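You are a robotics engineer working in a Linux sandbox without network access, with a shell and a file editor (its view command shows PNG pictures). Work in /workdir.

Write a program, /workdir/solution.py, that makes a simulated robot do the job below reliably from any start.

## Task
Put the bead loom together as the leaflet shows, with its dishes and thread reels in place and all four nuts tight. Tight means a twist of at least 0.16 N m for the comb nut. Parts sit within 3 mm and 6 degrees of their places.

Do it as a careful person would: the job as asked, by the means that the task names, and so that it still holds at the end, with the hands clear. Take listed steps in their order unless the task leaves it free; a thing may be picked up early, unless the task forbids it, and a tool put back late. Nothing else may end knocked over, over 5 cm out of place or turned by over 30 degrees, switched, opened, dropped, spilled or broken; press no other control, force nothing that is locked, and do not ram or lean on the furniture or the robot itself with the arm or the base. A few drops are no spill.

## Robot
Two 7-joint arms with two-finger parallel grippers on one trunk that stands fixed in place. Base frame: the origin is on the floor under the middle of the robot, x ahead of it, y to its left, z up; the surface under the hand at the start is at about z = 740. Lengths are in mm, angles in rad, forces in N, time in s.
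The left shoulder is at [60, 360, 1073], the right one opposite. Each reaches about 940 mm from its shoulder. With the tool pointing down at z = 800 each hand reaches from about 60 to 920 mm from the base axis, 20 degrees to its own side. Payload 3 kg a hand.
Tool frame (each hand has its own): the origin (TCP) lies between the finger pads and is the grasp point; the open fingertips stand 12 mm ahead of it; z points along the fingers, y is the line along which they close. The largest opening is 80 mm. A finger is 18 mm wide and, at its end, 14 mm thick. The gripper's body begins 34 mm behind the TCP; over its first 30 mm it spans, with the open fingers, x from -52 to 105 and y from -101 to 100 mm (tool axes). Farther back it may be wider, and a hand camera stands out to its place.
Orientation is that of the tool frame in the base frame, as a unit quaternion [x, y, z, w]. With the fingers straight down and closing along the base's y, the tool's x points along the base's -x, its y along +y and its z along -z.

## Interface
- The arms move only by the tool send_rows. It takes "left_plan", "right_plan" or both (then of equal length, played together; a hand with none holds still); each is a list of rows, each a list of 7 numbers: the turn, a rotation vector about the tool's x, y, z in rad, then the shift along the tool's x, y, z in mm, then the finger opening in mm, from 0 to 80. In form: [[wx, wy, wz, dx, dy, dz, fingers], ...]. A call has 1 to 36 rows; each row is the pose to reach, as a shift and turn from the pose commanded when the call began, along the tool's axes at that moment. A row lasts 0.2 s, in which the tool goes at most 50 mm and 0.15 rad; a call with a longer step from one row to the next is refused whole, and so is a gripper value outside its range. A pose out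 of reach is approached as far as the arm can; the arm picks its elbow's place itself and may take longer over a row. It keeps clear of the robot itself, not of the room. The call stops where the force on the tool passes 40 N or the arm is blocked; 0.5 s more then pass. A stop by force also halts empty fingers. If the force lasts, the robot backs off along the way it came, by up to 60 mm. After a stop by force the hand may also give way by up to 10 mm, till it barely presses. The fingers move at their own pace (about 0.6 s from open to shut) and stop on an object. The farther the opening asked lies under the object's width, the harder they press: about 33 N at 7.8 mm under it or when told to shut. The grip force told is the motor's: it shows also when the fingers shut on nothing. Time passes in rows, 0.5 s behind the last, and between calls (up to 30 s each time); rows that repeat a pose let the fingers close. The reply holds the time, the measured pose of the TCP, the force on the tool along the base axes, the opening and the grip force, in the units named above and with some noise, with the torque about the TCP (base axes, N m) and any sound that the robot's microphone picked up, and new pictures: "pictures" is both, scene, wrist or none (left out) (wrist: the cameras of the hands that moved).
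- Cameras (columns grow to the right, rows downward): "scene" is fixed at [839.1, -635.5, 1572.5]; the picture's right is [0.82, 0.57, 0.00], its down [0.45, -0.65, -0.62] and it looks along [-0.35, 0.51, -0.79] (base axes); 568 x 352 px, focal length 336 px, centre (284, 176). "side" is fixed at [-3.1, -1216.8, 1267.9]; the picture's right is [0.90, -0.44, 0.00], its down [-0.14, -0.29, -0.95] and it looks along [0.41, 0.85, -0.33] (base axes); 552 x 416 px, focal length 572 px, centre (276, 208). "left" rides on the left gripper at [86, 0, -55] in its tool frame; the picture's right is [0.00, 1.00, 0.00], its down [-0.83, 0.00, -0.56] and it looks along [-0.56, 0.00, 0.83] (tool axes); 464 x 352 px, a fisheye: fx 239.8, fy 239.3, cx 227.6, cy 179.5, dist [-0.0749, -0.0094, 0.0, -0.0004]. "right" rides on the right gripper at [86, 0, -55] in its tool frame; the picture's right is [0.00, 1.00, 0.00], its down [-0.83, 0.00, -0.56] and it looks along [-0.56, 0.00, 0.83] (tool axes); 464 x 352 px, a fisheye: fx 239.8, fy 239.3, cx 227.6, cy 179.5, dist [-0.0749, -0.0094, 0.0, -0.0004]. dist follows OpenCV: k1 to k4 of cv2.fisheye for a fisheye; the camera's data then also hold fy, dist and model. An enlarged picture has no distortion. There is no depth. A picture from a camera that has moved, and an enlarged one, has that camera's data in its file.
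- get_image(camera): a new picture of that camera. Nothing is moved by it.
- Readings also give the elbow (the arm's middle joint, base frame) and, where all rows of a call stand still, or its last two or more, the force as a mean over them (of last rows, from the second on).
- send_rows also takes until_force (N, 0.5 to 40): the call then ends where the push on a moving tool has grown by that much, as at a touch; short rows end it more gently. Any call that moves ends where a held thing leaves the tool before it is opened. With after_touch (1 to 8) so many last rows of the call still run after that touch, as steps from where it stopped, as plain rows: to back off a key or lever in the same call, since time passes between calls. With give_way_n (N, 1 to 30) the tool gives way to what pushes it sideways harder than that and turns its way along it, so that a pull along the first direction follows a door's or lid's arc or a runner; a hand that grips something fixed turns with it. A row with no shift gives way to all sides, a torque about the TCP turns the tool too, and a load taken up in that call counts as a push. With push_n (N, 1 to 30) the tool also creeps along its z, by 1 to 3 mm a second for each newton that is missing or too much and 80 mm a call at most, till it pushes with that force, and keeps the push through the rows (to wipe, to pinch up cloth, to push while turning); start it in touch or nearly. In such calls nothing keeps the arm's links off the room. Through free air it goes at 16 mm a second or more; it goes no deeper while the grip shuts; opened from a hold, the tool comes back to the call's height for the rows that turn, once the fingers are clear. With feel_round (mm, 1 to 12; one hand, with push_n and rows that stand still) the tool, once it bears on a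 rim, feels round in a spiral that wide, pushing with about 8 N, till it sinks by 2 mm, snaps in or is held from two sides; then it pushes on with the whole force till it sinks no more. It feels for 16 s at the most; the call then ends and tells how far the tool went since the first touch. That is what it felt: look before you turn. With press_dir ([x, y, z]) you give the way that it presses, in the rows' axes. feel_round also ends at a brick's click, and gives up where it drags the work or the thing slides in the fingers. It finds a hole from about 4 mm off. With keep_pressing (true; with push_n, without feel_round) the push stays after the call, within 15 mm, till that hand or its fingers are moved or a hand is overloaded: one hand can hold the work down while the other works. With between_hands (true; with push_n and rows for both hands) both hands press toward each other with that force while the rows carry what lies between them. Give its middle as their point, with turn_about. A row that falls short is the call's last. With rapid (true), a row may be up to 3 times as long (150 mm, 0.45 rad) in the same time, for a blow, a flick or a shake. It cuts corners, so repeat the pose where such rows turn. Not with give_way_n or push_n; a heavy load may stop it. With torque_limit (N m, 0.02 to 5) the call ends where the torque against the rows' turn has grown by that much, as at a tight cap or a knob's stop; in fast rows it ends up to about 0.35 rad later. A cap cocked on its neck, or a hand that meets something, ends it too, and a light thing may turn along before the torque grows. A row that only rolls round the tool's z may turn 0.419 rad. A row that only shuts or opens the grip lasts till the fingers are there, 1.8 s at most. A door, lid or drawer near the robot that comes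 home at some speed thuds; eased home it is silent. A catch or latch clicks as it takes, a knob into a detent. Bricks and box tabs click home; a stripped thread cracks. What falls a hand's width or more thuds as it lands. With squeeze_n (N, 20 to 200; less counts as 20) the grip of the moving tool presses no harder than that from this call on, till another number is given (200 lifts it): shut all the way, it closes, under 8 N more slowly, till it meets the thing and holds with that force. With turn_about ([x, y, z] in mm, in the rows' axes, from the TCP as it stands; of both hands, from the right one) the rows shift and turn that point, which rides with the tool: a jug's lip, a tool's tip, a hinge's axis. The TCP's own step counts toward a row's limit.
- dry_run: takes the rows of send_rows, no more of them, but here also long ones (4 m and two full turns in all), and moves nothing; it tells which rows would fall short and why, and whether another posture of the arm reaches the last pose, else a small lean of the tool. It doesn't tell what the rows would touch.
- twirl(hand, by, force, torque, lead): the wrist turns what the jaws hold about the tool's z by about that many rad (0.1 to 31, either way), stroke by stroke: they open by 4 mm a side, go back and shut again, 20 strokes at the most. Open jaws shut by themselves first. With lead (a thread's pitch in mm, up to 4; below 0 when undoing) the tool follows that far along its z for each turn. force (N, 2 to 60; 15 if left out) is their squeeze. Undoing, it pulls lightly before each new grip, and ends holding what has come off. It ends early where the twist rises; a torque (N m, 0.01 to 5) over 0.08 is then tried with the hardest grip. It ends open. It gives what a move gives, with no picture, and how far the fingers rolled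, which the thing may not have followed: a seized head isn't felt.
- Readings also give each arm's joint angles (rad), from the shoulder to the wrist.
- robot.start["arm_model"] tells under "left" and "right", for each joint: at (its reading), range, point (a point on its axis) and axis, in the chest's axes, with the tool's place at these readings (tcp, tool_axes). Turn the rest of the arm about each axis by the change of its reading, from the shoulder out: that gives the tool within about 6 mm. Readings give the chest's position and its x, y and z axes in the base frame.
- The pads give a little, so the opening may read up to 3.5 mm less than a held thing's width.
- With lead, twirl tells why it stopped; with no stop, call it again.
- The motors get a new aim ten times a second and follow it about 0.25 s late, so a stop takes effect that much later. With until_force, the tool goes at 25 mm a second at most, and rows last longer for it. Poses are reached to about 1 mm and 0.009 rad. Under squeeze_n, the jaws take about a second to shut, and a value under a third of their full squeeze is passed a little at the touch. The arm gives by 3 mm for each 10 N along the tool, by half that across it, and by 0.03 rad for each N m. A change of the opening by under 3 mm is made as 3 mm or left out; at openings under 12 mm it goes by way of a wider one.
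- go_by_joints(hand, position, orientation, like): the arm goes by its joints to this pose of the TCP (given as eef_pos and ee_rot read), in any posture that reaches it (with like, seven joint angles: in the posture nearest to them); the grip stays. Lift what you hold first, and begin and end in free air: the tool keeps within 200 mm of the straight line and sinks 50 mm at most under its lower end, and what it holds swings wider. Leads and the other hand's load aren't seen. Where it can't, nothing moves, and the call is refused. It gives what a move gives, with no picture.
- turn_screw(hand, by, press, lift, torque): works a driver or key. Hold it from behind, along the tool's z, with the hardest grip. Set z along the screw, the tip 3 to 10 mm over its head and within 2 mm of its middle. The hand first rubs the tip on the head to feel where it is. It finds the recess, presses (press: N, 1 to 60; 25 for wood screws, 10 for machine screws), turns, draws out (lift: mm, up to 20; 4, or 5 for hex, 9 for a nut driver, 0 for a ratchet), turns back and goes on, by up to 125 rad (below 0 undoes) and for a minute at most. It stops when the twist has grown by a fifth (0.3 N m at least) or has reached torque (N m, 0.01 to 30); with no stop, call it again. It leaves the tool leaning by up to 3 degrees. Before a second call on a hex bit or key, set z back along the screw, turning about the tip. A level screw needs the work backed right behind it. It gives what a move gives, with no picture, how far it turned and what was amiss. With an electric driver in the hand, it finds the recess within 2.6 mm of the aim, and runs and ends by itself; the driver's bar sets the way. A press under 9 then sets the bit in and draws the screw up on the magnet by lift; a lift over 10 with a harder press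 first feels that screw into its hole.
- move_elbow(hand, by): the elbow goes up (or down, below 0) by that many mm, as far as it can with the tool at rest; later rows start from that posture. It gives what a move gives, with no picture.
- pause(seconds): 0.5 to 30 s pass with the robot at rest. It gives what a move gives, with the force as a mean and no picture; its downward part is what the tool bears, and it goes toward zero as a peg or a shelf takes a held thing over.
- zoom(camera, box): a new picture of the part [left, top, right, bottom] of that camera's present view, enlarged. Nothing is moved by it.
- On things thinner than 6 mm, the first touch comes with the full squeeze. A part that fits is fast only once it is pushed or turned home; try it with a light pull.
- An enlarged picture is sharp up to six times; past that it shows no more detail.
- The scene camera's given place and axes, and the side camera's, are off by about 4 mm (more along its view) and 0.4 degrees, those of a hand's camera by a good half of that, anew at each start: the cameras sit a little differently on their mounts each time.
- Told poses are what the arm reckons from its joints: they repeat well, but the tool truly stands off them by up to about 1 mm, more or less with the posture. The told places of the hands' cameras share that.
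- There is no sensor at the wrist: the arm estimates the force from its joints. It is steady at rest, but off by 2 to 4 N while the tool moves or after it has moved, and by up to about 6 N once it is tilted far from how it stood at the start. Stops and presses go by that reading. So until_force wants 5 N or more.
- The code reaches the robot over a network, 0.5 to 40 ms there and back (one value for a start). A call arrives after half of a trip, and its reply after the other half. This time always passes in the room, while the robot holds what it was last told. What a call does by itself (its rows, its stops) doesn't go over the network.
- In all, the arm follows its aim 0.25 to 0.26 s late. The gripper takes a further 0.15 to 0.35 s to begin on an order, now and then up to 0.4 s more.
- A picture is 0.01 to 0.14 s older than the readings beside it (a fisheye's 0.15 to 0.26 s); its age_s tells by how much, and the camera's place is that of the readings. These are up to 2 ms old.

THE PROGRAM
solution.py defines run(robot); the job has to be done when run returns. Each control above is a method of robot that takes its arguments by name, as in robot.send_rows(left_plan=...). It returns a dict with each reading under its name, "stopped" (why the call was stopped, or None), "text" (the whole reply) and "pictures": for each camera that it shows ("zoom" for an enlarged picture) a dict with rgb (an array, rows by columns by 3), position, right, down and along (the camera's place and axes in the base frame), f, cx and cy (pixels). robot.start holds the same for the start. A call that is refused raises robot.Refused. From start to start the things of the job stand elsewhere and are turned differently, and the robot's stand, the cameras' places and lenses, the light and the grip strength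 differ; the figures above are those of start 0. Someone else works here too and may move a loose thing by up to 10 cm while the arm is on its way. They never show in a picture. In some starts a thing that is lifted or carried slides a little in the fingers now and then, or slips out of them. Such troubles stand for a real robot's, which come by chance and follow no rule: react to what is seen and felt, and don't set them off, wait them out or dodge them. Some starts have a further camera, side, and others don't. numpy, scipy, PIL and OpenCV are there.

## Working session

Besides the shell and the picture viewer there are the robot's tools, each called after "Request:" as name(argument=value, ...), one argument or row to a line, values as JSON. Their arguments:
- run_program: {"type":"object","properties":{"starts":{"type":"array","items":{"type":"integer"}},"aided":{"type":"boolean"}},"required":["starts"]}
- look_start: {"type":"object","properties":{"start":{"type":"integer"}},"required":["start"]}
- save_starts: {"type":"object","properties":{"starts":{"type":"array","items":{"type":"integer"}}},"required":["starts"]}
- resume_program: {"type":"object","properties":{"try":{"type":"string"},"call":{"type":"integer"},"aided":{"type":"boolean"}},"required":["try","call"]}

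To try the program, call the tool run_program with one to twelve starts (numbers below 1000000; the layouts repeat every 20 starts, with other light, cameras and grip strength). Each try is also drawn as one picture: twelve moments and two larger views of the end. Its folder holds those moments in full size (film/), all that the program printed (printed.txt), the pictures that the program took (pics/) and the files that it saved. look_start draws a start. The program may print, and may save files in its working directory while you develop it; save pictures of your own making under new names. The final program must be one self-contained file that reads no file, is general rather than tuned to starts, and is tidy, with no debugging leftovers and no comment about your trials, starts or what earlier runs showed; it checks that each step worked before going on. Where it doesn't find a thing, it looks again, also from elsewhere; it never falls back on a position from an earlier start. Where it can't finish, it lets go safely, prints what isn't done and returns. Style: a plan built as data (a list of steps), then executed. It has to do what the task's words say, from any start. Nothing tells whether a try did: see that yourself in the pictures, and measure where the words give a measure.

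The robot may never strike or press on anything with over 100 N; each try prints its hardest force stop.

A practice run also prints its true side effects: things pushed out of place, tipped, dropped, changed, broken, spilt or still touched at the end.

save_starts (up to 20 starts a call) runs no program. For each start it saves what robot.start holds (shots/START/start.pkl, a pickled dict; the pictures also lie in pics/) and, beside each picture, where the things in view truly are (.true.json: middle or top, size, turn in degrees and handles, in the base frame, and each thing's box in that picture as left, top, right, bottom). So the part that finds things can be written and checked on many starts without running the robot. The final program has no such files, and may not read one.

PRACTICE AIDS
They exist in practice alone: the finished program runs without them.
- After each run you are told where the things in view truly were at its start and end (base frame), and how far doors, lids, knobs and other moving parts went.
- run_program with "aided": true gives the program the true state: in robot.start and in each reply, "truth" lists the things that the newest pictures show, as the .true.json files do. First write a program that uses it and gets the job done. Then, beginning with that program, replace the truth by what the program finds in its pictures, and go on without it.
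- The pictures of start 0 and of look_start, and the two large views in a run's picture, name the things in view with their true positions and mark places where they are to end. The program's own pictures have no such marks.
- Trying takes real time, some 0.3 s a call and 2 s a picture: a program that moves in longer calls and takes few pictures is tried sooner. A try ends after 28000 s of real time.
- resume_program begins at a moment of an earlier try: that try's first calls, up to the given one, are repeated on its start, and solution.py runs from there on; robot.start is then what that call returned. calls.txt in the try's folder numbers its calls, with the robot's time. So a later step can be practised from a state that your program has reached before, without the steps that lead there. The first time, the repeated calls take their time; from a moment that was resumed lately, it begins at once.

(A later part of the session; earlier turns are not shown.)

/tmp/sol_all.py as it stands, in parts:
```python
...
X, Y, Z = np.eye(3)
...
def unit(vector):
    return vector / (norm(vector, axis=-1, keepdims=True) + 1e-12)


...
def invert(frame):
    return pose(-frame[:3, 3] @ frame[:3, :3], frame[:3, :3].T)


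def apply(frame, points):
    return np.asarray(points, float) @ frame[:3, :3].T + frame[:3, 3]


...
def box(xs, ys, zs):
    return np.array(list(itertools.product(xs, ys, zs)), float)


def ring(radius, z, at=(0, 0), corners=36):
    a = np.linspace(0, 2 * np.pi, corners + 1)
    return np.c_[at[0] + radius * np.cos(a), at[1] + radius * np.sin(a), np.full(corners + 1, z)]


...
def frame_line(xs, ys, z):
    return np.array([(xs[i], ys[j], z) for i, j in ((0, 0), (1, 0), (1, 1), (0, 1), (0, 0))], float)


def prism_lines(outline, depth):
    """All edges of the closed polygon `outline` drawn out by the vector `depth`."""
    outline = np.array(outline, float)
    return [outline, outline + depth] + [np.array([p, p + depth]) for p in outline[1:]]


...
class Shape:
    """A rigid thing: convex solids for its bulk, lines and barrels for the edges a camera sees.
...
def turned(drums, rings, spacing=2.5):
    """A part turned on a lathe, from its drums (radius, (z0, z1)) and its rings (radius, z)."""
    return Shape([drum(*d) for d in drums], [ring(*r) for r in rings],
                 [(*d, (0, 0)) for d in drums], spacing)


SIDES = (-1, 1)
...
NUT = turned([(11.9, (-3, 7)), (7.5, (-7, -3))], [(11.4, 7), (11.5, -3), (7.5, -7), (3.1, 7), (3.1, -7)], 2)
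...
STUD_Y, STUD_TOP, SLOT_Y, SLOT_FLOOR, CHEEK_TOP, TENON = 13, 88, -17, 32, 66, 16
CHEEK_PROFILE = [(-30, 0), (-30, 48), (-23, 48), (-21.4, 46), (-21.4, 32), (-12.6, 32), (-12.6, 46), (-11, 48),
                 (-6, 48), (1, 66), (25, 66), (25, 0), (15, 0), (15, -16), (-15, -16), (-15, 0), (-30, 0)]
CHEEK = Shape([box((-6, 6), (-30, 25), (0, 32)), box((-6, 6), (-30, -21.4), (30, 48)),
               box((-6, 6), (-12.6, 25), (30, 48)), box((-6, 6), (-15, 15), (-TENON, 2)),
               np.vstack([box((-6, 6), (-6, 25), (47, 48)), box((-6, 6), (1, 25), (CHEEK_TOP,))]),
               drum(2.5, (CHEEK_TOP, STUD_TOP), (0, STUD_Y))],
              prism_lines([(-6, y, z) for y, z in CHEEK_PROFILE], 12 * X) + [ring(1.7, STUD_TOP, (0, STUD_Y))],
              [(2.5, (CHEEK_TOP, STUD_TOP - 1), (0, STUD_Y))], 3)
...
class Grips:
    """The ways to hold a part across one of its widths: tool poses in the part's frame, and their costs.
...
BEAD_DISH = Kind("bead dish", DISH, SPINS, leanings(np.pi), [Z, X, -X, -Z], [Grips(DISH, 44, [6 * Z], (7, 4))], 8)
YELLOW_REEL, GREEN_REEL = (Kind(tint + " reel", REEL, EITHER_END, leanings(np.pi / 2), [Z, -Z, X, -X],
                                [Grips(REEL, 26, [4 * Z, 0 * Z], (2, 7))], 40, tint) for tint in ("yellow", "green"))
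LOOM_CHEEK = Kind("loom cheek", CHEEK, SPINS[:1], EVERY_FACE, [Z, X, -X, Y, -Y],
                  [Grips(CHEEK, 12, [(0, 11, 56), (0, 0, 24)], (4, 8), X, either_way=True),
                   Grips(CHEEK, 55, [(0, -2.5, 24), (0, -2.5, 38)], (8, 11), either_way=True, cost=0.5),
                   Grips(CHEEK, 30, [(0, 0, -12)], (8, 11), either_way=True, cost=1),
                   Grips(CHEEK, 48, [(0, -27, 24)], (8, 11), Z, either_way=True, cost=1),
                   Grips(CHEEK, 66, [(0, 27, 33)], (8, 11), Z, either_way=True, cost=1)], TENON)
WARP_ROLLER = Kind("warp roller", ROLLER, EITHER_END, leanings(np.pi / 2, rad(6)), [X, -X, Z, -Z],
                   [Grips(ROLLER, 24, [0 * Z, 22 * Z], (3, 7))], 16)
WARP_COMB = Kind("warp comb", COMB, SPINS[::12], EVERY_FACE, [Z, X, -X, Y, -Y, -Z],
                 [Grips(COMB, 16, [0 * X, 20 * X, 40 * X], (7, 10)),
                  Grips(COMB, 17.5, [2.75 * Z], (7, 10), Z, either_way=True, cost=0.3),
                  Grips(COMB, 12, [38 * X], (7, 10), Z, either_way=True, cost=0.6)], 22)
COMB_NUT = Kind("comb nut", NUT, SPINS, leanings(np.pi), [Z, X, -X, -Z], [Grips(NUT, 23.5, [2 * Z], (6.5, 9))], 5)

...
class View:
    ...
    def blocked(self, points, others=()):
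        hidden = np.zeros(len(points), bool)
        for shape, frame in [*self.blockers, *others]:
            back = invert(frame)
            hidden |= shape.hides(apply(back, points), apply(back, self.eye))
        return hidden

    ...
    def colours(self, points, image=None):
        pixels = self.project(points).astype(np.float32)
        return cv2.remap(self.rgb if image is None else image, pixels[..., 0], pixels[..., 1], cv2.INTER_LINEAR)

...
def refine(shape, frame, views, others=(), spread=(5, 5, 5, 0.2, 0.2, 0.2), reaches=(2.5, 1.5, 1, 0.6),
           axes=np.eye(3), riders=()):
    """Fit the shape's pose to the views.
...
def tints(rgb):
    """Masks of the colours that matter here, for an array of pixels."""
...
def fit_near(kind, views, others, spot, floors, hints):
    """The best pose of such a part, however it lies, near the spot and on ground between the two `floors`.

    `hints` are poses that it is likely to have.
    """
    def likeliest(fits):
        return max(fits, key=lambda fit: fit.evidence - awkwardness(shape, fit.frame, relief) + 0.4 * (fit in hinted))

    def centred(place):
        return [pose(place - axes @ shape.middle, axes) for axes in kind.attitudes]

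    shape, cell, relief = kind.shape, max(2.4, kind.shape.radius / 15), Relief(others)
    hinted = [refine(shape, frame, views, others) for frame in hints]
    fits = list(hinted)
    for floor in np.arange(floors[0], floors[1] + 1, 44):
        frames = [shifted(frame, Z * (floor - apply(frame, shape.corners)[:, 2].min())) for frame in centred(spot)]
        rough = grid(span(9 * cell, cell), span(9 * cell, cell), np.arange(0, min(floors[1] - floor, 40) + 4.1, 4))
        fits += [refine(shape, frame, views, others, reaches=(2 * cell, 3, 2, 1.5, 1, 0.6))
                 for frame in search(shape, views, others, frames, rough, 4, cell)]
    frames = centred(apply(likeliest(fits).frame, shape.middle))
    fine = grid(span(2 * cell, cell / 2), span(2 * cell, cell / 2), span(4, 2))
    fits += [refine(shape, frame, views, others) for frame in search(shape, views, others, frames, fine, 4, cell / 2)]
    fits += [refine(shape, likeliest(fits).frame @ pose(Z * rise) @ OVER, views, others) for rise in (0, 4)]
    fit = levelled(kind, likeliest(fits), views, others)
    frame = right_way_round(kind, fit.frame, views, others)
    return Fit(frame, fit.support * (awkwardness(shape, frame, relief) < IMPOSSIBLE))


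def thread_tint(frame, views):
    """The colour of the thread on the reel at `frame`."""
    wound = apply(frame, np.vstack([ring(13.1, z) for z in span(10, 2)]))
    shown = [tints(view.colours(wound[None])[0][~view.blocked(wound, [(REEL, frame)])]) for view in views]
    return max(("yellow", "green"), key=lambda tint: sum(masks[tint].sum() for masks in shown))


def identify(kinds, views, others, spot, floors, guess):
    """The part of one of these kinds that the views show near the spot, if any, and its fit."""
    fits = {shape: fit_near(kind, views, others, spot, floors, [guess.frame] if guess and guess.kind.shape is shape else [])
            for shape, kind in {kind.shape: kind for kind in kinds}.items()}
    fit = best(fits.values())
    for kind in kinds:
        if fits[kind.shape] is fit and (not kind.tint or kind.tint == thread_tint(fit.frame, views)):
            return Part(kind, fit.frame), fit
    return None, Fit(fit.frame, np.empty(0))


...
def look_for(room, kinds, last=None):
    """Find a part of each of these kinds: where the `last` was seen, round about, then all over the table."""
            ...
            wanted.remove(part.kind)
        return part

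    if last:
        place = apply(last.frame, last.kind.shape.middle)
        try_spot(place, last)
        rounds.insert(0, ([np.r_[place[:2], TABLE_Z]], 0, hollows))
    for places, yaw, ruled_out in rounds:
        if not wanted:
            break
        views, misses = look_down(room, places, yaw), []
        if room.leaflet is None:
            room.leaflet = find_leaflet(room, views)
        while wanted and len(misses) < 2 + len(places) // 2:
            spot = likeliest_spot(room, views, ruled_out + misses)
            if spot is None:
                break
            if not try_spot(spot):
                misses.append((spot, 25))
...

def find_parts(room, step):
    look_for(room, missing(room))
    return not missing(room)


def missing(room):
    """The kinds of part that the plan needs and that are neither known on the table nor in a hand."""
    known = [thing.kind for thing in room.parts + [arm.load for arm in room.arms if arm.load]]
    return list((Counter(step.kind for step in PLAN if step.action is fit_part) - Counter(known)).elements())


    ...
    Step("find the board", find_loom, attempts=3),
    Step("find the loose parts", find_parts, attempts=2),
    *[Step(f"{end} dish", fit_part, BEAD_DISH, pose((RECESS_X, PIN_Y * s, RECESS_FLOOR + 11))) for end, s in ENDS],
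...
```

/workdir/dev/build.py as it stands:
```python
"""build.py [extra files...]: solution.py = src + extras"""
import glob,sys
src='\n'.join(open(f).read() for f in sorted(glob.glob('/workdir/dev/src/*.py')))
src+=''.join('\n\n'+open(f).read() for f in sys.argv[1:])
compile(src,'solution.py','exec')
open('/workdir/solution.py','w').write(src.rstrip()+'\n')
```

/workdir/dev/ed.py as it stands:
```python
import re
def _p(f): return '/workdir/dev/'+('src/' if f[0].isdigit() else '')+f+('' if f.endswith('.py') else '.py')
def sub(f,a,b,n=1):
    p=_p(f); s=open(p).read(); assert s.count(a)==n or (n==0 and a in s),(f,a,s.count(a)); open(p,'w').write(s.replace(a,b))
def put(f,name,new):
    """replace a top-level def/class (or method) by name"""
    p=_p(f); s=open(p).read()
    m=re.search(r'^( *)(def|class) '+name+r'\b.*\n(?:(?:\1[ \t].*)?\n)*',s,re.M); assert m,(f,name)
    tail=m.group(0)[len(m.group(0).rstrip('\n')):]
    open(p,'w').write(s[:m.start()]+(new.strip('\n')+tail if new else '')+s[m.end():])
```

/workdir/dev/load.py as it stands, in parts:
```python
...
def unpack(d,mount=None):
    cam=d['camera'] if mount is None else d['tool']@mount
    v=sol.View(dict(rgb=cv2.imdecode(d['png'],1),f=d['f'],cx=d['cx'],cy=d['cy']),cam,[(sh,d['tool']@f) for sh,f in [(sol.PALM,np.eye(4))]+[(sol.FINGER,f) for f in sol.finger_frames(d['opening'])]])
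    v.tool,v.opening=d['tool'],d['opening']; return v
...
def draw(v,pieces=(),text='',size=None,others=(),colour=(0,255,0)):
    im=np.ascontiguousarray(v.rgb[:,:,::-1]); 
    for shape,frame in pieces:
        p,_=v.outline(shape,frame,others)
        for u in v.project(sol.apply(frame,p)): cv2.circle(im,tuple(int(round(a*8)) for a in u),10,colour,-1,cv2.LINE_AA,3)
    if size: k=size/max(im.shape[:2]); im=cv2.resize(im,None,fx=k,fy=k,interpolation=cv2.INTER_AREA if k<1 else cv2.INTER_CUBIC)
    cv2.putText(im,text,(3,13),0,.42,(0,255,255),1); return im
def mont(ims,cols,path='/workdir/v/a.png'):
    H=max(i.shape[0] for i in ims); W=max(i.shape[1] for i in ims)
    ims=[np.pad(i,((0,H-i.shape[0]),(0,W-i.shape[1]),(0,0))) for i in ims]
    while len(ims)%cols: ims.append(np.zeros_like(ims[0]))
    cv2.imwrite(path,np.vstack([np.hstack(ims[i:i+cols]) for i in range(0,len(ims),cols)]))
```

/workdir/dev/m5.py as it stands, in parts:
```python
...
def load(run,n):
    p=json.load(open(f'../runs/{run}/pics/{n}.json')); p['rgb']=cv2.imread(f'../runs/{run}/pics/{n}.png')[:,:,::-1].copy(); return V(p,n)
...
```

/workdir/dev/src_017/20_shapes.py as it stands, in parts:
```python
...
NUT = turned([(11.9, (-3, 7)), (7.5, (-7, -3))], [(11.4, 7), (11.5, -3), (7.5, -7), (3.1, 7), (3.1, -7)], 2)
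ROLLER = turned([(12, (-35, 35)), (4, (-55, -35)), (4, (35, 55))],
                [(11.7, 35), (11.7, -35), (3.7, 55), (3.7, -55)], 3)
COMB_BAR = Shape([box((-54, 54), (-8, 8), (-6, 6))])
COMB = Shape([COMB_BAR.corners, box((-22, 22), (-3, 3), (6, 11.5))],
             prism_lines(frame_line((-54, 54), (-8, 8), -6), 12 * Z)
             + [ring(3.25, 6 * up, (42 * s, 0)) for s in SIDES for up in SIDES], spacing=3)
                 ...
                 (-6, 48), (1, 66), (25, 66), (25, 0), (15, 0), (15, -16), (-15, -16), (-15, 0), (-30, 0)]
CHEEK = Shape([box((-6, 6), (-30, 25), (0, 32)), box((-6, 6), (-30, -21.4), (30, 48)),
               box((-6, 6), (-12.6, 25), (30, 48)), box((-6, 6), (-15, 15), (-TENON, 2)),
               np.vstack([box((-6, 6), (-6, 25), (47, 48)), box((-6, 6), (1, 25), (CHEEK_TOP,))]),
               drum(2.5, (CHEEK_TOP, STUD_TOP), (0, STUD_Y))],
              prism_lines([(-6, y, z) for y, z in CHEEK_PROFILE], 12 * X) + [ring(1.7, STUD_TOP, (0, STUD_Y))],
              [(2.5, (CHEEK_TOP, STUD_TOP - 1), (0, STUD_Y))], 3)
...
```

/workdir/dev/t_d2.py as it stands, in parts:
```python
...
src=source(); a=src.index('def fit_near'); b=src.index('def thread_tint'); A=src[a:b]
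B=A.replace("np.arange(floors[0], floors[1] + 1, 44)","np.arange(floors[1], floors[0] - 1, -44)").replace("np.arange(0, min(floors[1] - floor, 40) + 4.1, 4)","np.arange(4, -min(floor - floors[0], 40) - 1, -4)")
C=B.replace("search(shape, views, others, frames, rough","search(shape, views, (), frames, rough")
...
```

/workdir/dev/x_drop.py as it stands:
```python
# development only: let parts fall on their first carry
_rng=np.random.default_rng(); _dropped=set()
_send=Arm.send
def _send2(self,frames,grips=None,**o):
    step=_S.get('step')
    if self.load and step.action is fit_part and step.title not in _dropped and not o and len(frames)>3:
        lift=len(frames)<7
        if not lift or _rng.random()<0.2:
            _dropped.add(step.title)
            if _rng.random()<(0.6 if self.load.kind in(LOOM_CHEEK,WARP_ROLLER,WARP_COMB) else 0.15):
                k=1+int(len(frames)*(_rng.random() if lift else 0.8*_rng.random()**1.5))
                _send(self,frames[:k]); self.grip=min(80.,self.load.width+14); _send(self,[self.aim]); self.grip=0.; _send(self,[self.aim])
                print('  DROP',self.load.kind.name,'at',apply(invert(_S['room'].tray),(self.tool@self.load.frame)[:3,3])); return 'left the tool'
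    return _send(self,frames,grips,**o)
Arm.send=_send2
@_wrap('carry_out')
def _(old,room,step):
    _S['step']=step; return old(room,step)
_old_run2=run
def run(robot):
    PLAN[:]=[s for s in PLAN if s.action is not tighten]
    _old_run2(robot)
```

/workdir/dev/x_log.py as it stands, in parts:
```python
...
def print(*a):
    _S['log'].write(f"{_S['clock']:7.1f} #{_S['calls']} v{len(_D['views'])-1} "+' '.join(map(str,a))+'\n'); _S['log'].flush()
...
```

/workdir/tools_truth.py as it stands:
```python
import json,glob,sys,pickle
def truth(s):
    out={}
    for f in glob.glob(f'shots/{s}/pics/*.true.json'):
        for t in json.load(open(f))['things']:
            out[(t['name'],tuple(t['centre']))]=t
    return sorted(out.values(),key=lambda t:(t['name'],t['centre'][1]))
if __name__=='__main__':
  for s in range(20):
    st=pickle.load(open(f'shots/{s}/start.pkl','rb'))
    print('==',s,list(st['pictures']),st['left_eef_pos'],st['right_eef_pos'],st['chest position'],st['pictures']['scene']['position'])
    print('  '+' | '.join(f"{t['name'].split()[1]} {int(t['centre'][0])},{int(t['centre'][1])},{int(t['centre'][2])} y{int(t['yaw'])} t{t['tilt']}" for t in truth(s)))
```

View /workdir/v/a.png

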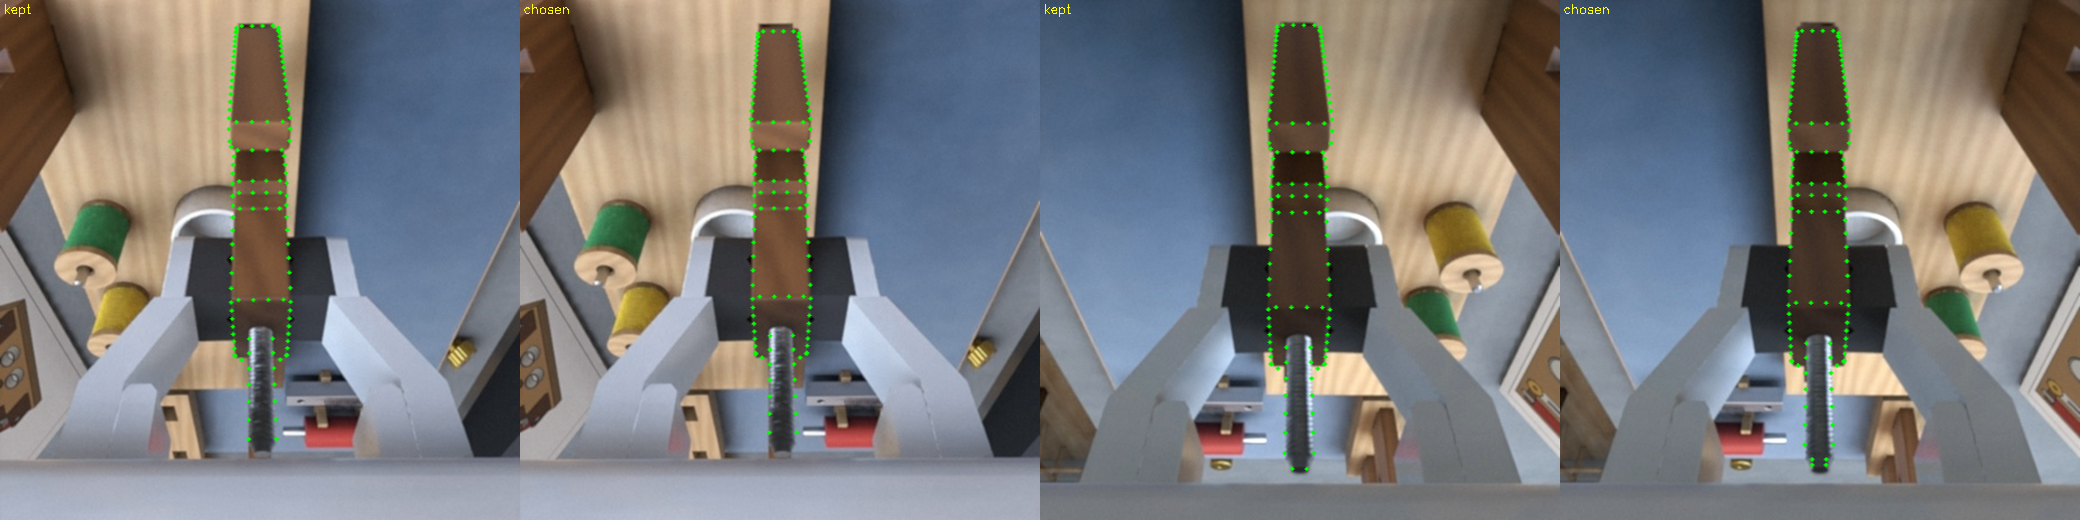

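```bash
cd /workdir/dev; cat > t_d4.py <<'EOF'
from load import *; from sol import *
def mk(h,inset=0):
    return Shape(CHEEK.solids, prism_lines([(-h, y, z) for y, z in CHEEK_PROFILE], 2*h * X) + [ring(1.7, STUD_TOP, (0, STUD_Y))],[(2.5, (CHEEK_TOP, STUD_TOP - 1), (0, STUD_Y))], 3)
def mk2(h):
    s=[np.c_[np.clip(x[:,0],-h,h),x[:,1:]] for x in CHEEK.solids]
    return Shape(s, prism_lines([(-h, y, z) for y, z in CHEEK_PROFILE], 2*h * X) + [ring(1.7, STUD_TOP, (0, STUD_Y))],[(2.5, (CHEEK_TOP, STUD_TOP - 1), (0, STUD_Y))], 3)
H=(6,5.9,5.8,5.7,5.6); S=[mk2(h) for h in H]; R=[]; R2=[]
for p in sorted(glob.glob('runs/01[78]_*'))[::2]:
    D=pickle.load(open(p+'/out.pkl','rb'))
    for tag,ns,pieces in D['events']:
        if pieces and pieces[0][0]=='CHEEK' and tag=='hand':
            d=D['views'][ns[0]]; v=unpack(d); b=d['before']
            closing=v.tool[:3,1]; down=unit(-Z-closing*(-Z@closing)); axes=np.c_[np.cross(closing,down),closing,down]
            row=[]
            for s in S:
                k=refine(s,b,[v],(),(0.4,0.3,0.4,0.004,0.006,0.004),(1.5,1,0.6),axes); g=refine(s,b,[v],(),(3,0.3,3,0.004,0.07,0.004),(1.5,1,1,0.6,0.6),axes)
                row.append([k.share,g.evidence-k.evidence,*((invert(b)@g.frame)[1:3,3])])
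            R.append(row)
        if pieces and pieces[0][0]=='CHEEK' and tag in('refit','confirm'):
            vs=[unpack(D['views'][n]) for n in ns]; R2.append([refine(s,pieces[0][1],vs,(),(1,1,1,.01,.01,.02)).share for s in S])
R=np.array(R); print(len(R)); print(np.c_[H,R.mean(0),R[...,1].max(0),np.abs(R[...,2:]).mean(0),np.mean(R2,0)])
EOF
OMP_NUM_THREADS=1 python t_d4.py;  cat /tmp/d2.txt | cut -c1-200
```

```text
38
[[ 6.    0.81  0.16  1.18 -0.39  0.61  1.26  0.48  0.83]
 [ 5.9   0.84  0.07  0.2   0.03  0.37  0.48  0.32  0.85]
 [ 5.8   0.84  0.13 -0.29  0.5   0.55  0.41  0.58  0.85]
 [ 5.7   0.81  0.26 -0.69  0.98  1.28  0.69  1.    0.83]
 [ 5.6   0.77  0.46 -1.4   1.36  1.82  1.4   1.36  0.79]]
```

```bash
cd /workdir/dev; cat > t_d5.py <<'EOF'
from load import *; from sol import *
def comb(l,w,h):
    return Shape([box((-l,l),(-w,w),(-h,h)), box((-22, 22), (-3, 3), (6, 11.5))], prism_lines(frame_line((-l, l), (-w, w), -h), 2*h * Z)+ [ring(3.25, h * up, (42 * s, 0)) for s in SIDES for up in SIDES], spacing=3)
def roller(r): return turned([(r, (-35, 35)), (4, (-55, -35)), (4, (35, 55))],[(11.7, 35), (11.7, -35), (3.7, 55), (3.7, -55)], 3)
def nut(r,e): return turned([(r, (-3, 7)), (7.5, (-7, -3))], [(e, 7), (e+.1, -3), (7.5, -7), (3.1, 7), (3.1, -7)], 2)
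def reel(r): return turned([(r, (-16.2, -13.1)), (13.1, (-13.1, 13.1)), (r, (13.1, 16.2))],[(q, z * up) for q, z in ((r, 16.2), (r, 13.1), (4.15, 16.2)) for up in SIDES])
def dish(r,i): return turned([(r, (-11, 11))], [(r, 11.05), (i, 11.05), (r, -10)], 3.5)
T={'COMB':(comb,[(54,8,6),(54,7.9,6),(54,7.8,6),(53.8,7.9,5.9),(54,7.9,5.9)]),'ROLLER':(roller,[(12,),(11.9,),(12.1,)]),'NUT':(nut,[(11.9,11.4),(11.7,11.4),(11.9,11.6),(11.9,11.2)]),'REEL':(reel,[(13.8,),(13.7,),(13.95,)]),'DISH':(dish,[(22,19),(21.85,19),(21.85,19.2),(22,19.2)])}
Ds=[pickle.load(open(p+'/out.pkl','rb')) for p in sorted(glob.glob('runs/01[78]_*'))[::2]]
for name,(mk,H) in T.items():
  S=[mk(*h) for h in H]; R=[]; R2=[]
  for D in Ds:
    for tag,ns,pieces in D['events']:
        if pieces and pieces[0][0]==name and tag=='hand':
            d=D['views'][ns[0]]; v=unpack(d); b=d['before']
            closing=v.tool[:3,1]; down=unit(-Z-closing*(-Z@closing)); axes=np.c_[np.cross(closing,down),closing,down]
            row=[]
            for s in S:
                k=refine(s,b,[v],(),(0.4,0.3,0.4,0.004,0.006,0.004),(1.5,1,0.6),axes); g=refine(s,b,[v],(),(3,0.3,3,0.004,0.07,0.004),(1.5,1,1,0.6,0.6),axes)
                row.append([k.share,g.evidence-k.evidence,*((g.frame-b)[:3,3]@v.tool[:3,:3])[::2]])
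            R.append(row)
        if pieces and pieces[0][0]==name and tag in('refit','confirm'):
            vs=[unpack(D['views'][n]) for n in ns]; R2.append([refine(s,pieces[0][1],vs,(),(1,1,1,.01,.01,.02)).share for s in S])
  R=np.array(R); print(name,len(R)); print(np.c_[H,np.median(R,0),np.percentile(R[...,1],90,0),np.mean(R2,0)])
EOF
OMP_NUM_THREADS=1 python t_d5.py;  cat /tmp/d2.txt | cut -c1-200; sed -n '/== right comb/,/== far left nut/p' ../runs/018_start118/log.txt | cut -c1-130;  sed -n '/== far right cheek/,/== near right/p' ../runs/018_start111/log.txt | cut -c1-130
```

```text
COMB 20
[[54.    8.    6.    0.82  0.31 -0.66  0.52  0.81  0.83]
 [54.    7.9   6.    0.85  0.1  -0.45  0.12  0.6   0.85]
 [54.    7.8   6.    0.85  0.05 -0.11 -0.37  0.35  0.84]
 [53.8   7.9   5.9   0.84  0.09 -0.17 -0.21  0.81  0.85]
 [54.    7.9   5.9   0.85  0.1  -0.37 -0.03  0.72  0.85]]
ROLLER 18
[[12.    0.74  0.18  0.11 -0.48  0.58  0.75]
 [11.9   0.73  0.25  0.28 -0.69  0.79  0.73]
 [12.1   0.74  0.1  -0.08 -0.06  0.28  0.75]]
NUT 36
[[11.9  11.4   0.79  0.15  0.49 -0.33  0.34  0.77]
 [11.7  11.4   0.79  0.19  0.55 -0.34  0.32  0.76]
 [11.9  11.6   0.74  0.39 -0.26  0.27  0.69  0.75]
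 [11.9  11.2   0.8   0.16  0.86 -0.54  0.5   0.77]]
REEL 19
[[13.8   0.87  0.04 -0.26  0.18  0.12  0.85]
 [13.7   0.88  0.07  0.11  0.06  0.13  0.83]
 [13.95  0.86  0.16 -0.76  0.48  0.29  0.85]]
DISH 18
[[22.   19.    0.77  0.03  0.01 -0.08  0.11  0.81]
 [21.85 19.    0.75  0.08  0.4  -0.31  0.17  0.76]
 [21.85 19.2   0.69  0.02  0.4  -0.2   0.19  0.69]
 [22.   19.2   0.73  0.01 -0.03  0.04  0.08  0.75]]
  727.2 #566 v93 == right comb real 879 cpu 99
  727.2 #566 v93   take warp comb left cost 0.78 lean 15 yaw -180 [ 374.77 -260.62  765.  ]
  741.5 #577 v95   refit [-0.21  0.2  -0.65] [0.   0.02 0.1 ] 0.88 0.87 
  748.6 #582 v95   held 15.6 [0.08 0.   6.9 ]
  752.2 #586 v96   inhand [ 0.02 -0.03 -0.03] [-0.   -0.04  0.  ] 0.78 
  753.8 #588 v97   tray [-0.44 -1.05 -0.65] [0.   0.02 0.  ] z 739.9 share 0.67
  761.4 #593 v97   slide False [ 0.01 -0.99 15.96] F [-1.1 -0.1  1.8] calls 5
  761.4 #593 v97 right comb: the warp comb did not go in
  766.0 #598 v98   inhand [-0.15  0.17 -0.35] [ 0.02  5.32 -0.05] 0.84 
  767.6 #600 v99   tray [-0.04 -0.13 -0.23] [ 0.   -0.01 -0.07] z 739.7 share 0.67
  777.5 #606 v99   slide True [ 0.03 -0.22 -0.03] F [-1.4  1.3 -0.2] calls 6
  781.2 #610 v100   confirm [0.58 0.04 0.03] [0.02 0.17 0.31] 0.87 
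  781.2 #610 v100 == far left nut on its stud real 955 cpu 102
  594.0 #437 v81 == far right cheek real 738 cpu 110
  594.0 #437 v81   take loom cheek right cost 0.26 lean 0 yaw 90 [ 631.26 -279.76  772.  ]
  606.2 #448 v83   refit [-1.44 -0.78 -0.16] [-0.    0.02 -0.8 ] 0.78 0.78 
  614.1 #454 v83   held 11.6 [10.94 -0.   60.46]
  617.1 #458 v84   inhand [-0.37 -0.07  1.21] [ 0.06  0.36 -0.1 ] 0.82 
  618.9 #460 v85   tray [-0.54 -0.68 -0.74] [ 0.   0.  -0.1] z 739.6 share 0.72
  627.5 #467 v85   slide False [ 1.25  0.13 13.76] F [0.3 0.7 0.3] calls 7
  627.5 #467 v85 far right cheek: the loom cheek did not go in
  632.1 #472 v86   inhand [-0.18  0.22  0.04] [-0.16  0.07  0.25] 0.81 
  633.7 #474 v87   tray [ 0.02 -0.09 -0.07] [-0.   -0.   -0.05] z 739.5 share 0.74
  639.8 #477 v87   slide True [ 0.03  0.18 -0.83] F [-1.   0.9  5.6] calls 3
  644.1 #481 v88   confirm [-0.21  0.56 -0.81] [0.34 0.25 0.22] 0.82 
  644.1 #481 v88 == near right cheek real 803 cpu 113
```

```bash
cd /workdir/dev; cat > _e.py <<'EOF'
from ed import *
sub('20_shapes','''ROLLER = turned([(12, (-35, 35)),''','''ROLLER = turned([(12.1, (-35, 35)),''')
sub('20_shapes','''COMB_BAR = Shape([box((-54, 54), (-8, 8), (-6, 6))])''','''COMB_BAR = Shape([box((-54, 54), (-7.85, 7.85), (-6, 6))])''')
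sub('20_shapes','''prism_lines(frame_line((-54, 54), (-8, 8), -6), 12 * Z)''','''prism_lines(frame_line((-54, 54), (-7.85, 7.85), -6), 12 * Z)''')
sub('20_shapes','''CHEEK = Shape([box((-6, 6), (-30, 25), (0, 32)), box((-6, 6), (-30, -21.4), (30, 48)),
               box((-6, 6), (-12.6, 25), (30, 48)), box((-6, 6), (-15, 15), (-TENON, 2)),
               np.vstack([box((-6, 6), (-6, 25), (47, 48)), box((-6, 6), (1, 25), (CHEEK_TOP,))]),''','''FACES = (-5.9, 5.9)
CHEEK = Shape([box(FACES, (-30, 25), (0, 32)), box(FACES, (-30, -21.4), (30, 48)),
               box(FACES, (-12.6, 25), (30, 48)), box(FACES, (-15, 15), (-TENON, 2)),
               np.vstack([box(FACES, (-6, 25), (47, 48)), box(FACES, (1, 25), (CHEEK_TOP,))]),''')
sub('20_shapes','''prism_lines([(-6, y, z) for y, z in CHEEK_PROFILE], 12 * X) + [ring(1.7, STUD_TOP, (0, STUD_Y))],''','''prism_lines([(FACES[0], y, z) for y, z in CHEEK_PROFILE], np.ptp(FACES) * X)
              + [ring(1.7, STUD_TOP, (0, STUD_Y))],''')
EOF
python _e.py; sleep 540; cat /tmp/d2.txt | cut -c1-220; ps aux | grep t_d2 | head -3
```

```text
017_start105 34 comb nut [736. 752.] 0.56 2.2 [360. -81. 763.] t180 | 0.74 4.0 [360. -81. 759.] t0 | 0.74 4.0 [360. -81. 759.] t0
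017_start109 77 loom cheek [748. 855.] 0.46 1.3 [608. 158. 810.] t90 | 0.73 6.3 [616. 174. 796.] t90 | 0.76 6.9 [617. 174. 796.] t89
017_start109 80 loom cheek [748.   823.91] 0.55 2.6 [617. 173. 789.] t90 | 0.71 5.5 [616. 174. 796.] t90 | 0.71 5.5 [616. 174. 796.] t90
018_start112 32 comb nut [736. 752.] 0.49 1.3 [445. -88. 755.] t57 | 0.75 4.1 [460. -89. 760.] t0 | 0.75 4.1 [460. -89. 760.] t0
018_start112 42 comb nut [736. 752.] 0.53 1.7 [458. 230. 760.] t90 | 0.59 2.5 [458. 230. 764.] t90 | 0.59 2.5 [458. 230. 764.] t90
018_start112 55 comb nut [736. 752.] 0.36 -0.3 [443. -88. 758.] t90 | 0.82 4.9 [460. -89. 759.] t1 | 0.82 4.9 [460. -89. 759.] t1
018_start114 28 comb nut [736. 752.] 0.52 1.6 [ 424. -419.  752.] t149 | 0.82 4.9 [ 436. -414.  759.] t0 | 0.82 4.9 [ 436. -414.  759.] t0
018_start114 44 comb nut [736. 752.] 0.45 0.7 [ 423. -420.  754.] t180 | 0.82 4.9 [ 436. -414.  759.] t0 | 0.82 4.9 [ 436. -414.  759.] t0
018_start112 96 comb nut [736. 752.] 0.44 0.7 [437. -89. 760.] t88 | 0.79 4.5 [460. -89. 759.] t0 | 0.79 4.5 [460. -89. 759.] t0
018_start114 62 comb nut [736. 752.] 0.50 1.4 [ 423. -419.  752.] t148 | 0.82 4.9 [ 436. -414.  759.] t0 | 0.82 4.9 [ 436. -414.  759.] t0
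018_start114 74 comb nut [736. 752.] 0.48 1.2 [ 425. -418.  752.] t180 | 0.84 5.1 [ 436. -414.  758.] t0 | 0.84 5.1 [ 436. -414.  758.] t0
018_start114 84 comb nut [736. 752.] 0.51 1.4 [ 424. -419.  752.] t149 | 0.82 4.9 [ 436. -414.  758.] t0 | 0.82 4.9 [ 436. -414.  758.] t0
018_start112 117 comb nut [736. 752.] 0.40 0.2 [441. -88. 759.] t90 | 0.77 4.4 [460. -89. 760.] t0 | 0.77 4.4 [460. -89. 760.] t0
018_start114 85 comb nut [736. 752.] 0.46 0.9 [ 428. -420.  749.] t146 | 0.80 5.6 [ 436. -414.  759.] t0 | 0.80 5.6 [ 436. -414.  759.] t0
018_start114 105 comb nut [736. 752.] 0.49 1.3 [ 422. -419.  754.] t161 | 0.81 4.8 [ 436. -414.  758.] t2 | 0.81 4.8 [ 436. -414.  758.] t2
167 done
agent     6551  0.0  0.0   4320  2668 ?        S    14:34   0:00 grep t_d2
```

```bash
cd /workdir/dev; cat > _e.py <<'EOF'
from ed import *
sub('35_find',"np.arange(floors[0], floors[1] + 1, 44)","np.arange(floors[1], floors[0] - 1, -44)")
sub('35_find',"np.arange(0, min(floors[1] - floor, 40) + 4.1, 4)","np.arange(4, -min(floor - floors[0], 40) - 1, -4)")
EOF
python _e.py; cat > t_d6.py <<'EOF'
from load import *; from sol import *
R=pickle.load(open('/tmp/d2.pkl','rb')); C={}
K={k.name:k for k in (BEAD_DISH,YELLOW_REEL,GREEN_REEL,COMB_NUT,LOOM_CHEEK,WARP_ROLLER,WARP_COMB)}
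L=sorted([r for r in R if 0.47<r[3][1][0]<0.7],key=lambda r:-r[3][1][0]); ims=[]
for run,n,k,F in L[:9]:
    D=C.setdefault(run,None) or pickle.load(open(f'runs/{run}/out.pkl','rb')); C[run]=D
    for i in (n-1,n): ims.append(draw(unpack(D['views'][i]),[(K[k].shape,F[1][2])],f'{run[2:]}:{i} {F[1][0]:.2f}',250))
print(len(L)); mont(ims,6)
EOF
OMP_NUM_THREADS=1 python t_d6.py
```

```text
11
```

View /workdir/v/a.png

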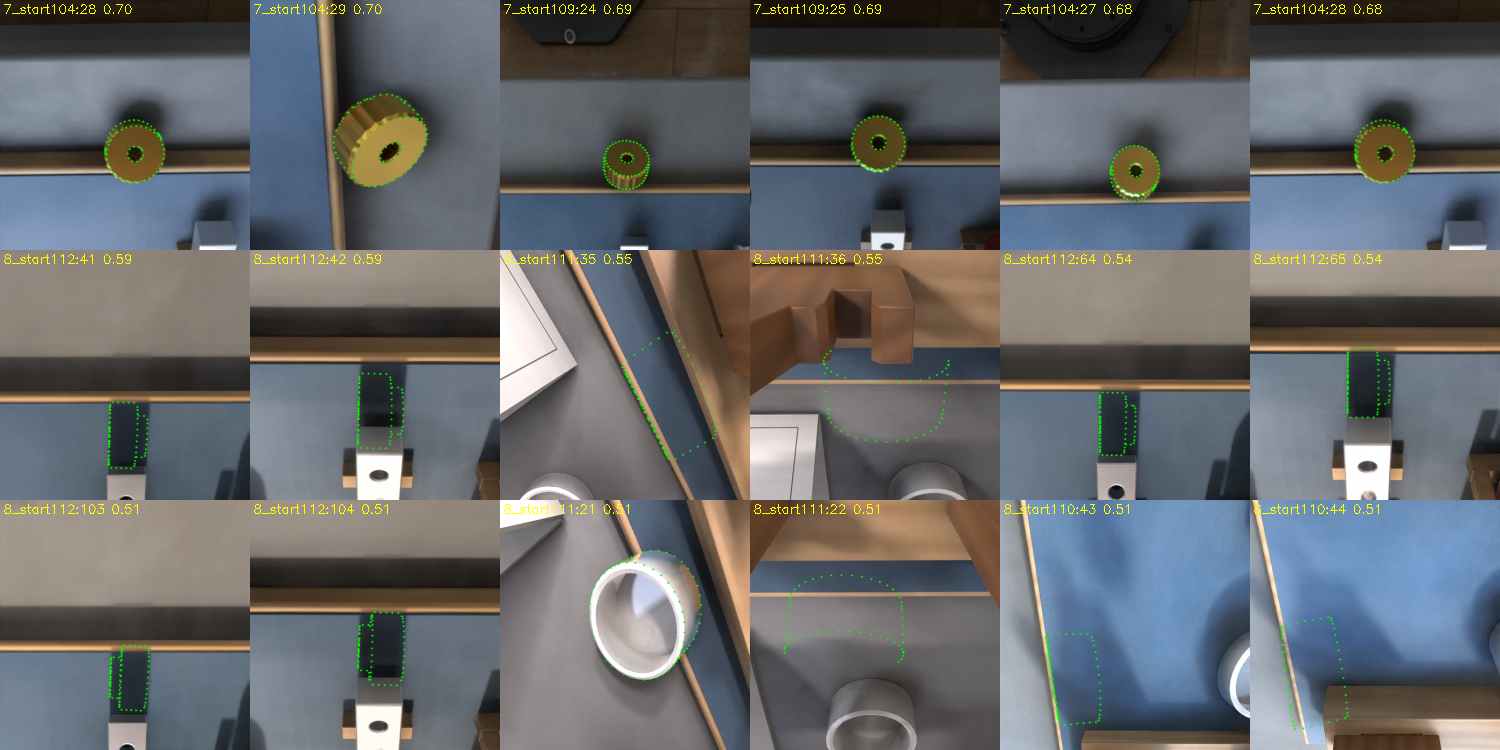

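```bash
cd /workdir/dev; cat > t_d7.py <<'EOF'
from load import *; from sol import *
out={}
for p in sorted(glob.glob('runs/01[4678]_*')):
    D=pickle.load(open(p+'/out.pkl','rb'))
    for tag,ns,pieces in D['events']:
        if not(tag.startswith('id') and pieces and pieces[0][0] in('NUT','REEL')): continue
        name,f=pieces[0]; share=float(tag.split()[1]); shape=getattr(sol,name); vs=[unpack(D['views'][n]) for n in ns]
        I=D['views'][ns[-1]].get('ident'); others=[(getattr(sol,k),q) for k,q in I['others']] if I else []
        pts=apply(f,shape.skin*0.93)
        px=np.vstack([v.colours(pts[None])[0][~v.blocked(apply(f,shape.skin),[(shape,f),*others])] for v in vs])
        if not len(px): continue
        T=tints(px); r,g,b=px.T.astype(float)+6
        key=name+('+' if share>.62 else '-')+(('y' if thread_tint(f,vs)=='yellow' else 'g') if name=='REEL' else '')
        out.setdefault(key,[]).append([T['yellow'].mean(),T['green'].mean(),(g>1.4*b).mean(),share])
for k,v in sorted(out.items()):
    v=np.array(v); print(k,len(v),'min',v.min(0),'5%',np.percentile(v,5,0),'med',np.median(v,0),'90%',np.percentile(v,90,0),'max',v.max(0))
EOF
OMP_NUM_THREADS=1 python t_d7.py
```

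```text
NUT+ 192 min [0.   0.   0.02 0.63] 5% [0.37 0.   0.64 0.71] med [0.61 0.   0.83 0.78] 90% [0.84 0.   1.   0.83] max [0.97 0.   1.   0.86]
NUT- 64 min [0. 0. 0. 0.] 5% [0.   0.   0.   0.28] med [0.   0.   0.12 0.45] 90% [0.29 0.   0.49 0.56] max [0.94 0.   0.99 0.6 ]
REEL+g 40 min [0.   0.22 0.1  0.74] 5% [0.   0.23 0.21 0.77] med [0.   0.26 0.33 0.83] 90% [0.01 0.46 0.64 0.87] max [0.02 0.61 0.98 0.88]
REEL+y 42 min [0.18 0.   0.25 0.67] 5% [0.25 0.   0.29 0.76] med [0.3  0.   0.36 0.83] 90% [0.43 0.   0.51 0.87] max [0.55 0.   0.78 0.89]
REEL-g 1 min [0.   0.3  0.44 0.51] 5% [0.   0.3  0.44 0.51] med [0.   0.3  0.44 0.51] 90% [0.   0.3  0.44 0.51] max [0.   0.3  0.44 0.51]
```

```bash
cd /workdir/dev; cat >> t_d7.py <<'EOF'
EOF
sed -i 's|        out.setdefault(key|        if key=="NUT+" and T["yellow"].mean()<0.33 or key=="NUT-" and T["yellow"].mean()>0.33: print(p,ns,key,share,T["yellow"].mean().round(2),(g>1.4*b).mean().round(2),f[:3,3].round(),f[2,2].round(1))\n&|' t_d7.py; OMP_NUM_THREADS=1 python t_d7.py | grep runs
```

```text
runs/014_start4 [33, 34] NUT+ 0.64 0.02 0.25 [542.  57. 763.] 0.5
runs/014_start4 [36, 37] NUT+ 0.63 0.05 0.54 [ 541. -190.  768.] 0.6
runs/014_start4 [36, 37, 38] NUT+ 0.69 0.01 0.33 [ 539. -198.  764.] 0.3
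runs/014_start5 [44, 45, 46] NUT+ 0.67 0.0 0.02 [496. -98. 763.] 0.5
runs/014_start5 [169, 170] NUT+ 0.63 0.0 0.23 [ 581. -171.  762.] -0.1
runs/017_start101 [34, 35] NUT+ 0.8 0.28 0.63 [ 672. -222.  759.] 1.0
runs/018_start112 [62, 63] NUT- 0.49 0.94 0.99 [737. 205. 751.] -1.0
runs/018_start114 [83, 84] NUT- 0.5 0.38 0.49 [ 428. -417.  748.] -1.0
runs/018_start114 [83, 84, 85] NUT- 0.56 0.42 0.49 [ 428. -417.  748.] -1.0
```

```bash
cd /workdir/dev; cat > _e.py <<'EOF'
from ed import *
put('35_find','thread_tint','''def tint_of(shape, frame, views, others):
    """The colour, green or yellow, that the views show on the shape at `frame`; or None."""
    points = apply(frame, shape.skin)
    masks = tints(np.vstack([view.colours(points[None])[0][~view.blocked(points, [(shape, frame), *others])] for view in views]))
    return next((tint for tint in ("green", "yellow") if masks[tint].sum() > 0.07 * len(masks[tint])), None)
''')
sub('35_find','kind.tint == thread_tint(fit.frame, views)','kind.tint == tint_of(kind.shape, fit.frame, views, others)')
sub('25_kinds','[Grips(NUT, 23.5, [2 * Z], (6.5, 9))], 5)','[Grips(NUT, 23.5, [2 * Z], (6.5, 9))], 5, "yellow")')
put('80_plan','find_parts','''def find_parts(room, step):
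    """Note where the loose parts lie; one that does not show now is looked for again when its turn comes."""
    look_for(room, missing(room))
    return True
''')
sub('80_plan','find_parts, attempts=2)','find_parts, attempts=3)')
sub('60_survey','''        if not wanted:
            break
''','''        if not wanted and room.leaflet is not None:
            break
''')
EOF
python _e.py; grep -h "leaflet None" ../runs/01[4-8]_*/log.txt | wc -l; cat > t_d8.py <<'EOF'
from load import *; from sol import *
out={}
for p in sorted(glob.glob('runs/01[678]_*')):
    D=pickle.load(open(p+'/out.pkl','rb'))
    for tag,ns,pieces in D['events']:
        if not(tag.startswith('id') and pieces and pieces[0][0] in('NUT','REEL')) or float(tag.split()[1])<.6: continue
        name,f=pieces[0]; shape=getattr(sol,name); vs=[unpack(D['views'][n]) for n in ns]
        I=D['views'][ns[-1]].get('ident'); others=[(getattr(sol,k),q) for k,q in I['others']] if I else []
        pts=apply(f,shape.skin); T=tints(np.vstack([v.colours(pts[None])[0][~v.blocked(pts,[(shape,f),*others])] for v in vs]))
        out.setdefault((name,tint_of(shape,f,vs,others)),[]).append([T['yellow'].mean(),T['green'].mean()])
for k,v in out.items(): print(k,len(v),np.min(v,0),np.max(v,0))
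EOF
OMP_NUM_THREADS=1 python t_d8.py; cd ..; python dev/build.py dev/x_log.py dev/x_drop.py; cp -r dev/src dev/src_019
```

```text
0
('NUT', 'yellow') 147 [0.2 0. ] [0.65 0.  ]
('REEL', 'green') 30 [0.  0.1] [0.01 0.2 ]
('REEL', 'yellow') 30 [0.11 0.  ] [0.25 0.  ]
```

```bash
cd /workdir/dev; sed -i 's/masks\[tint\].sum() > 0.07 \*/masks[tint].sum() > 0.04 */' src/35_find.py; cp src/35_find.py src_019/; cd ..; python dev/build.py dev/x_log.py dev/x_drop.py; grep -n "0.04 \* len" solution.py
```

```text
675:    return next((tint for tint in ("green", "yellow") if masks[tint].sum() > 0.04 * len(masks[tint])), None)
```

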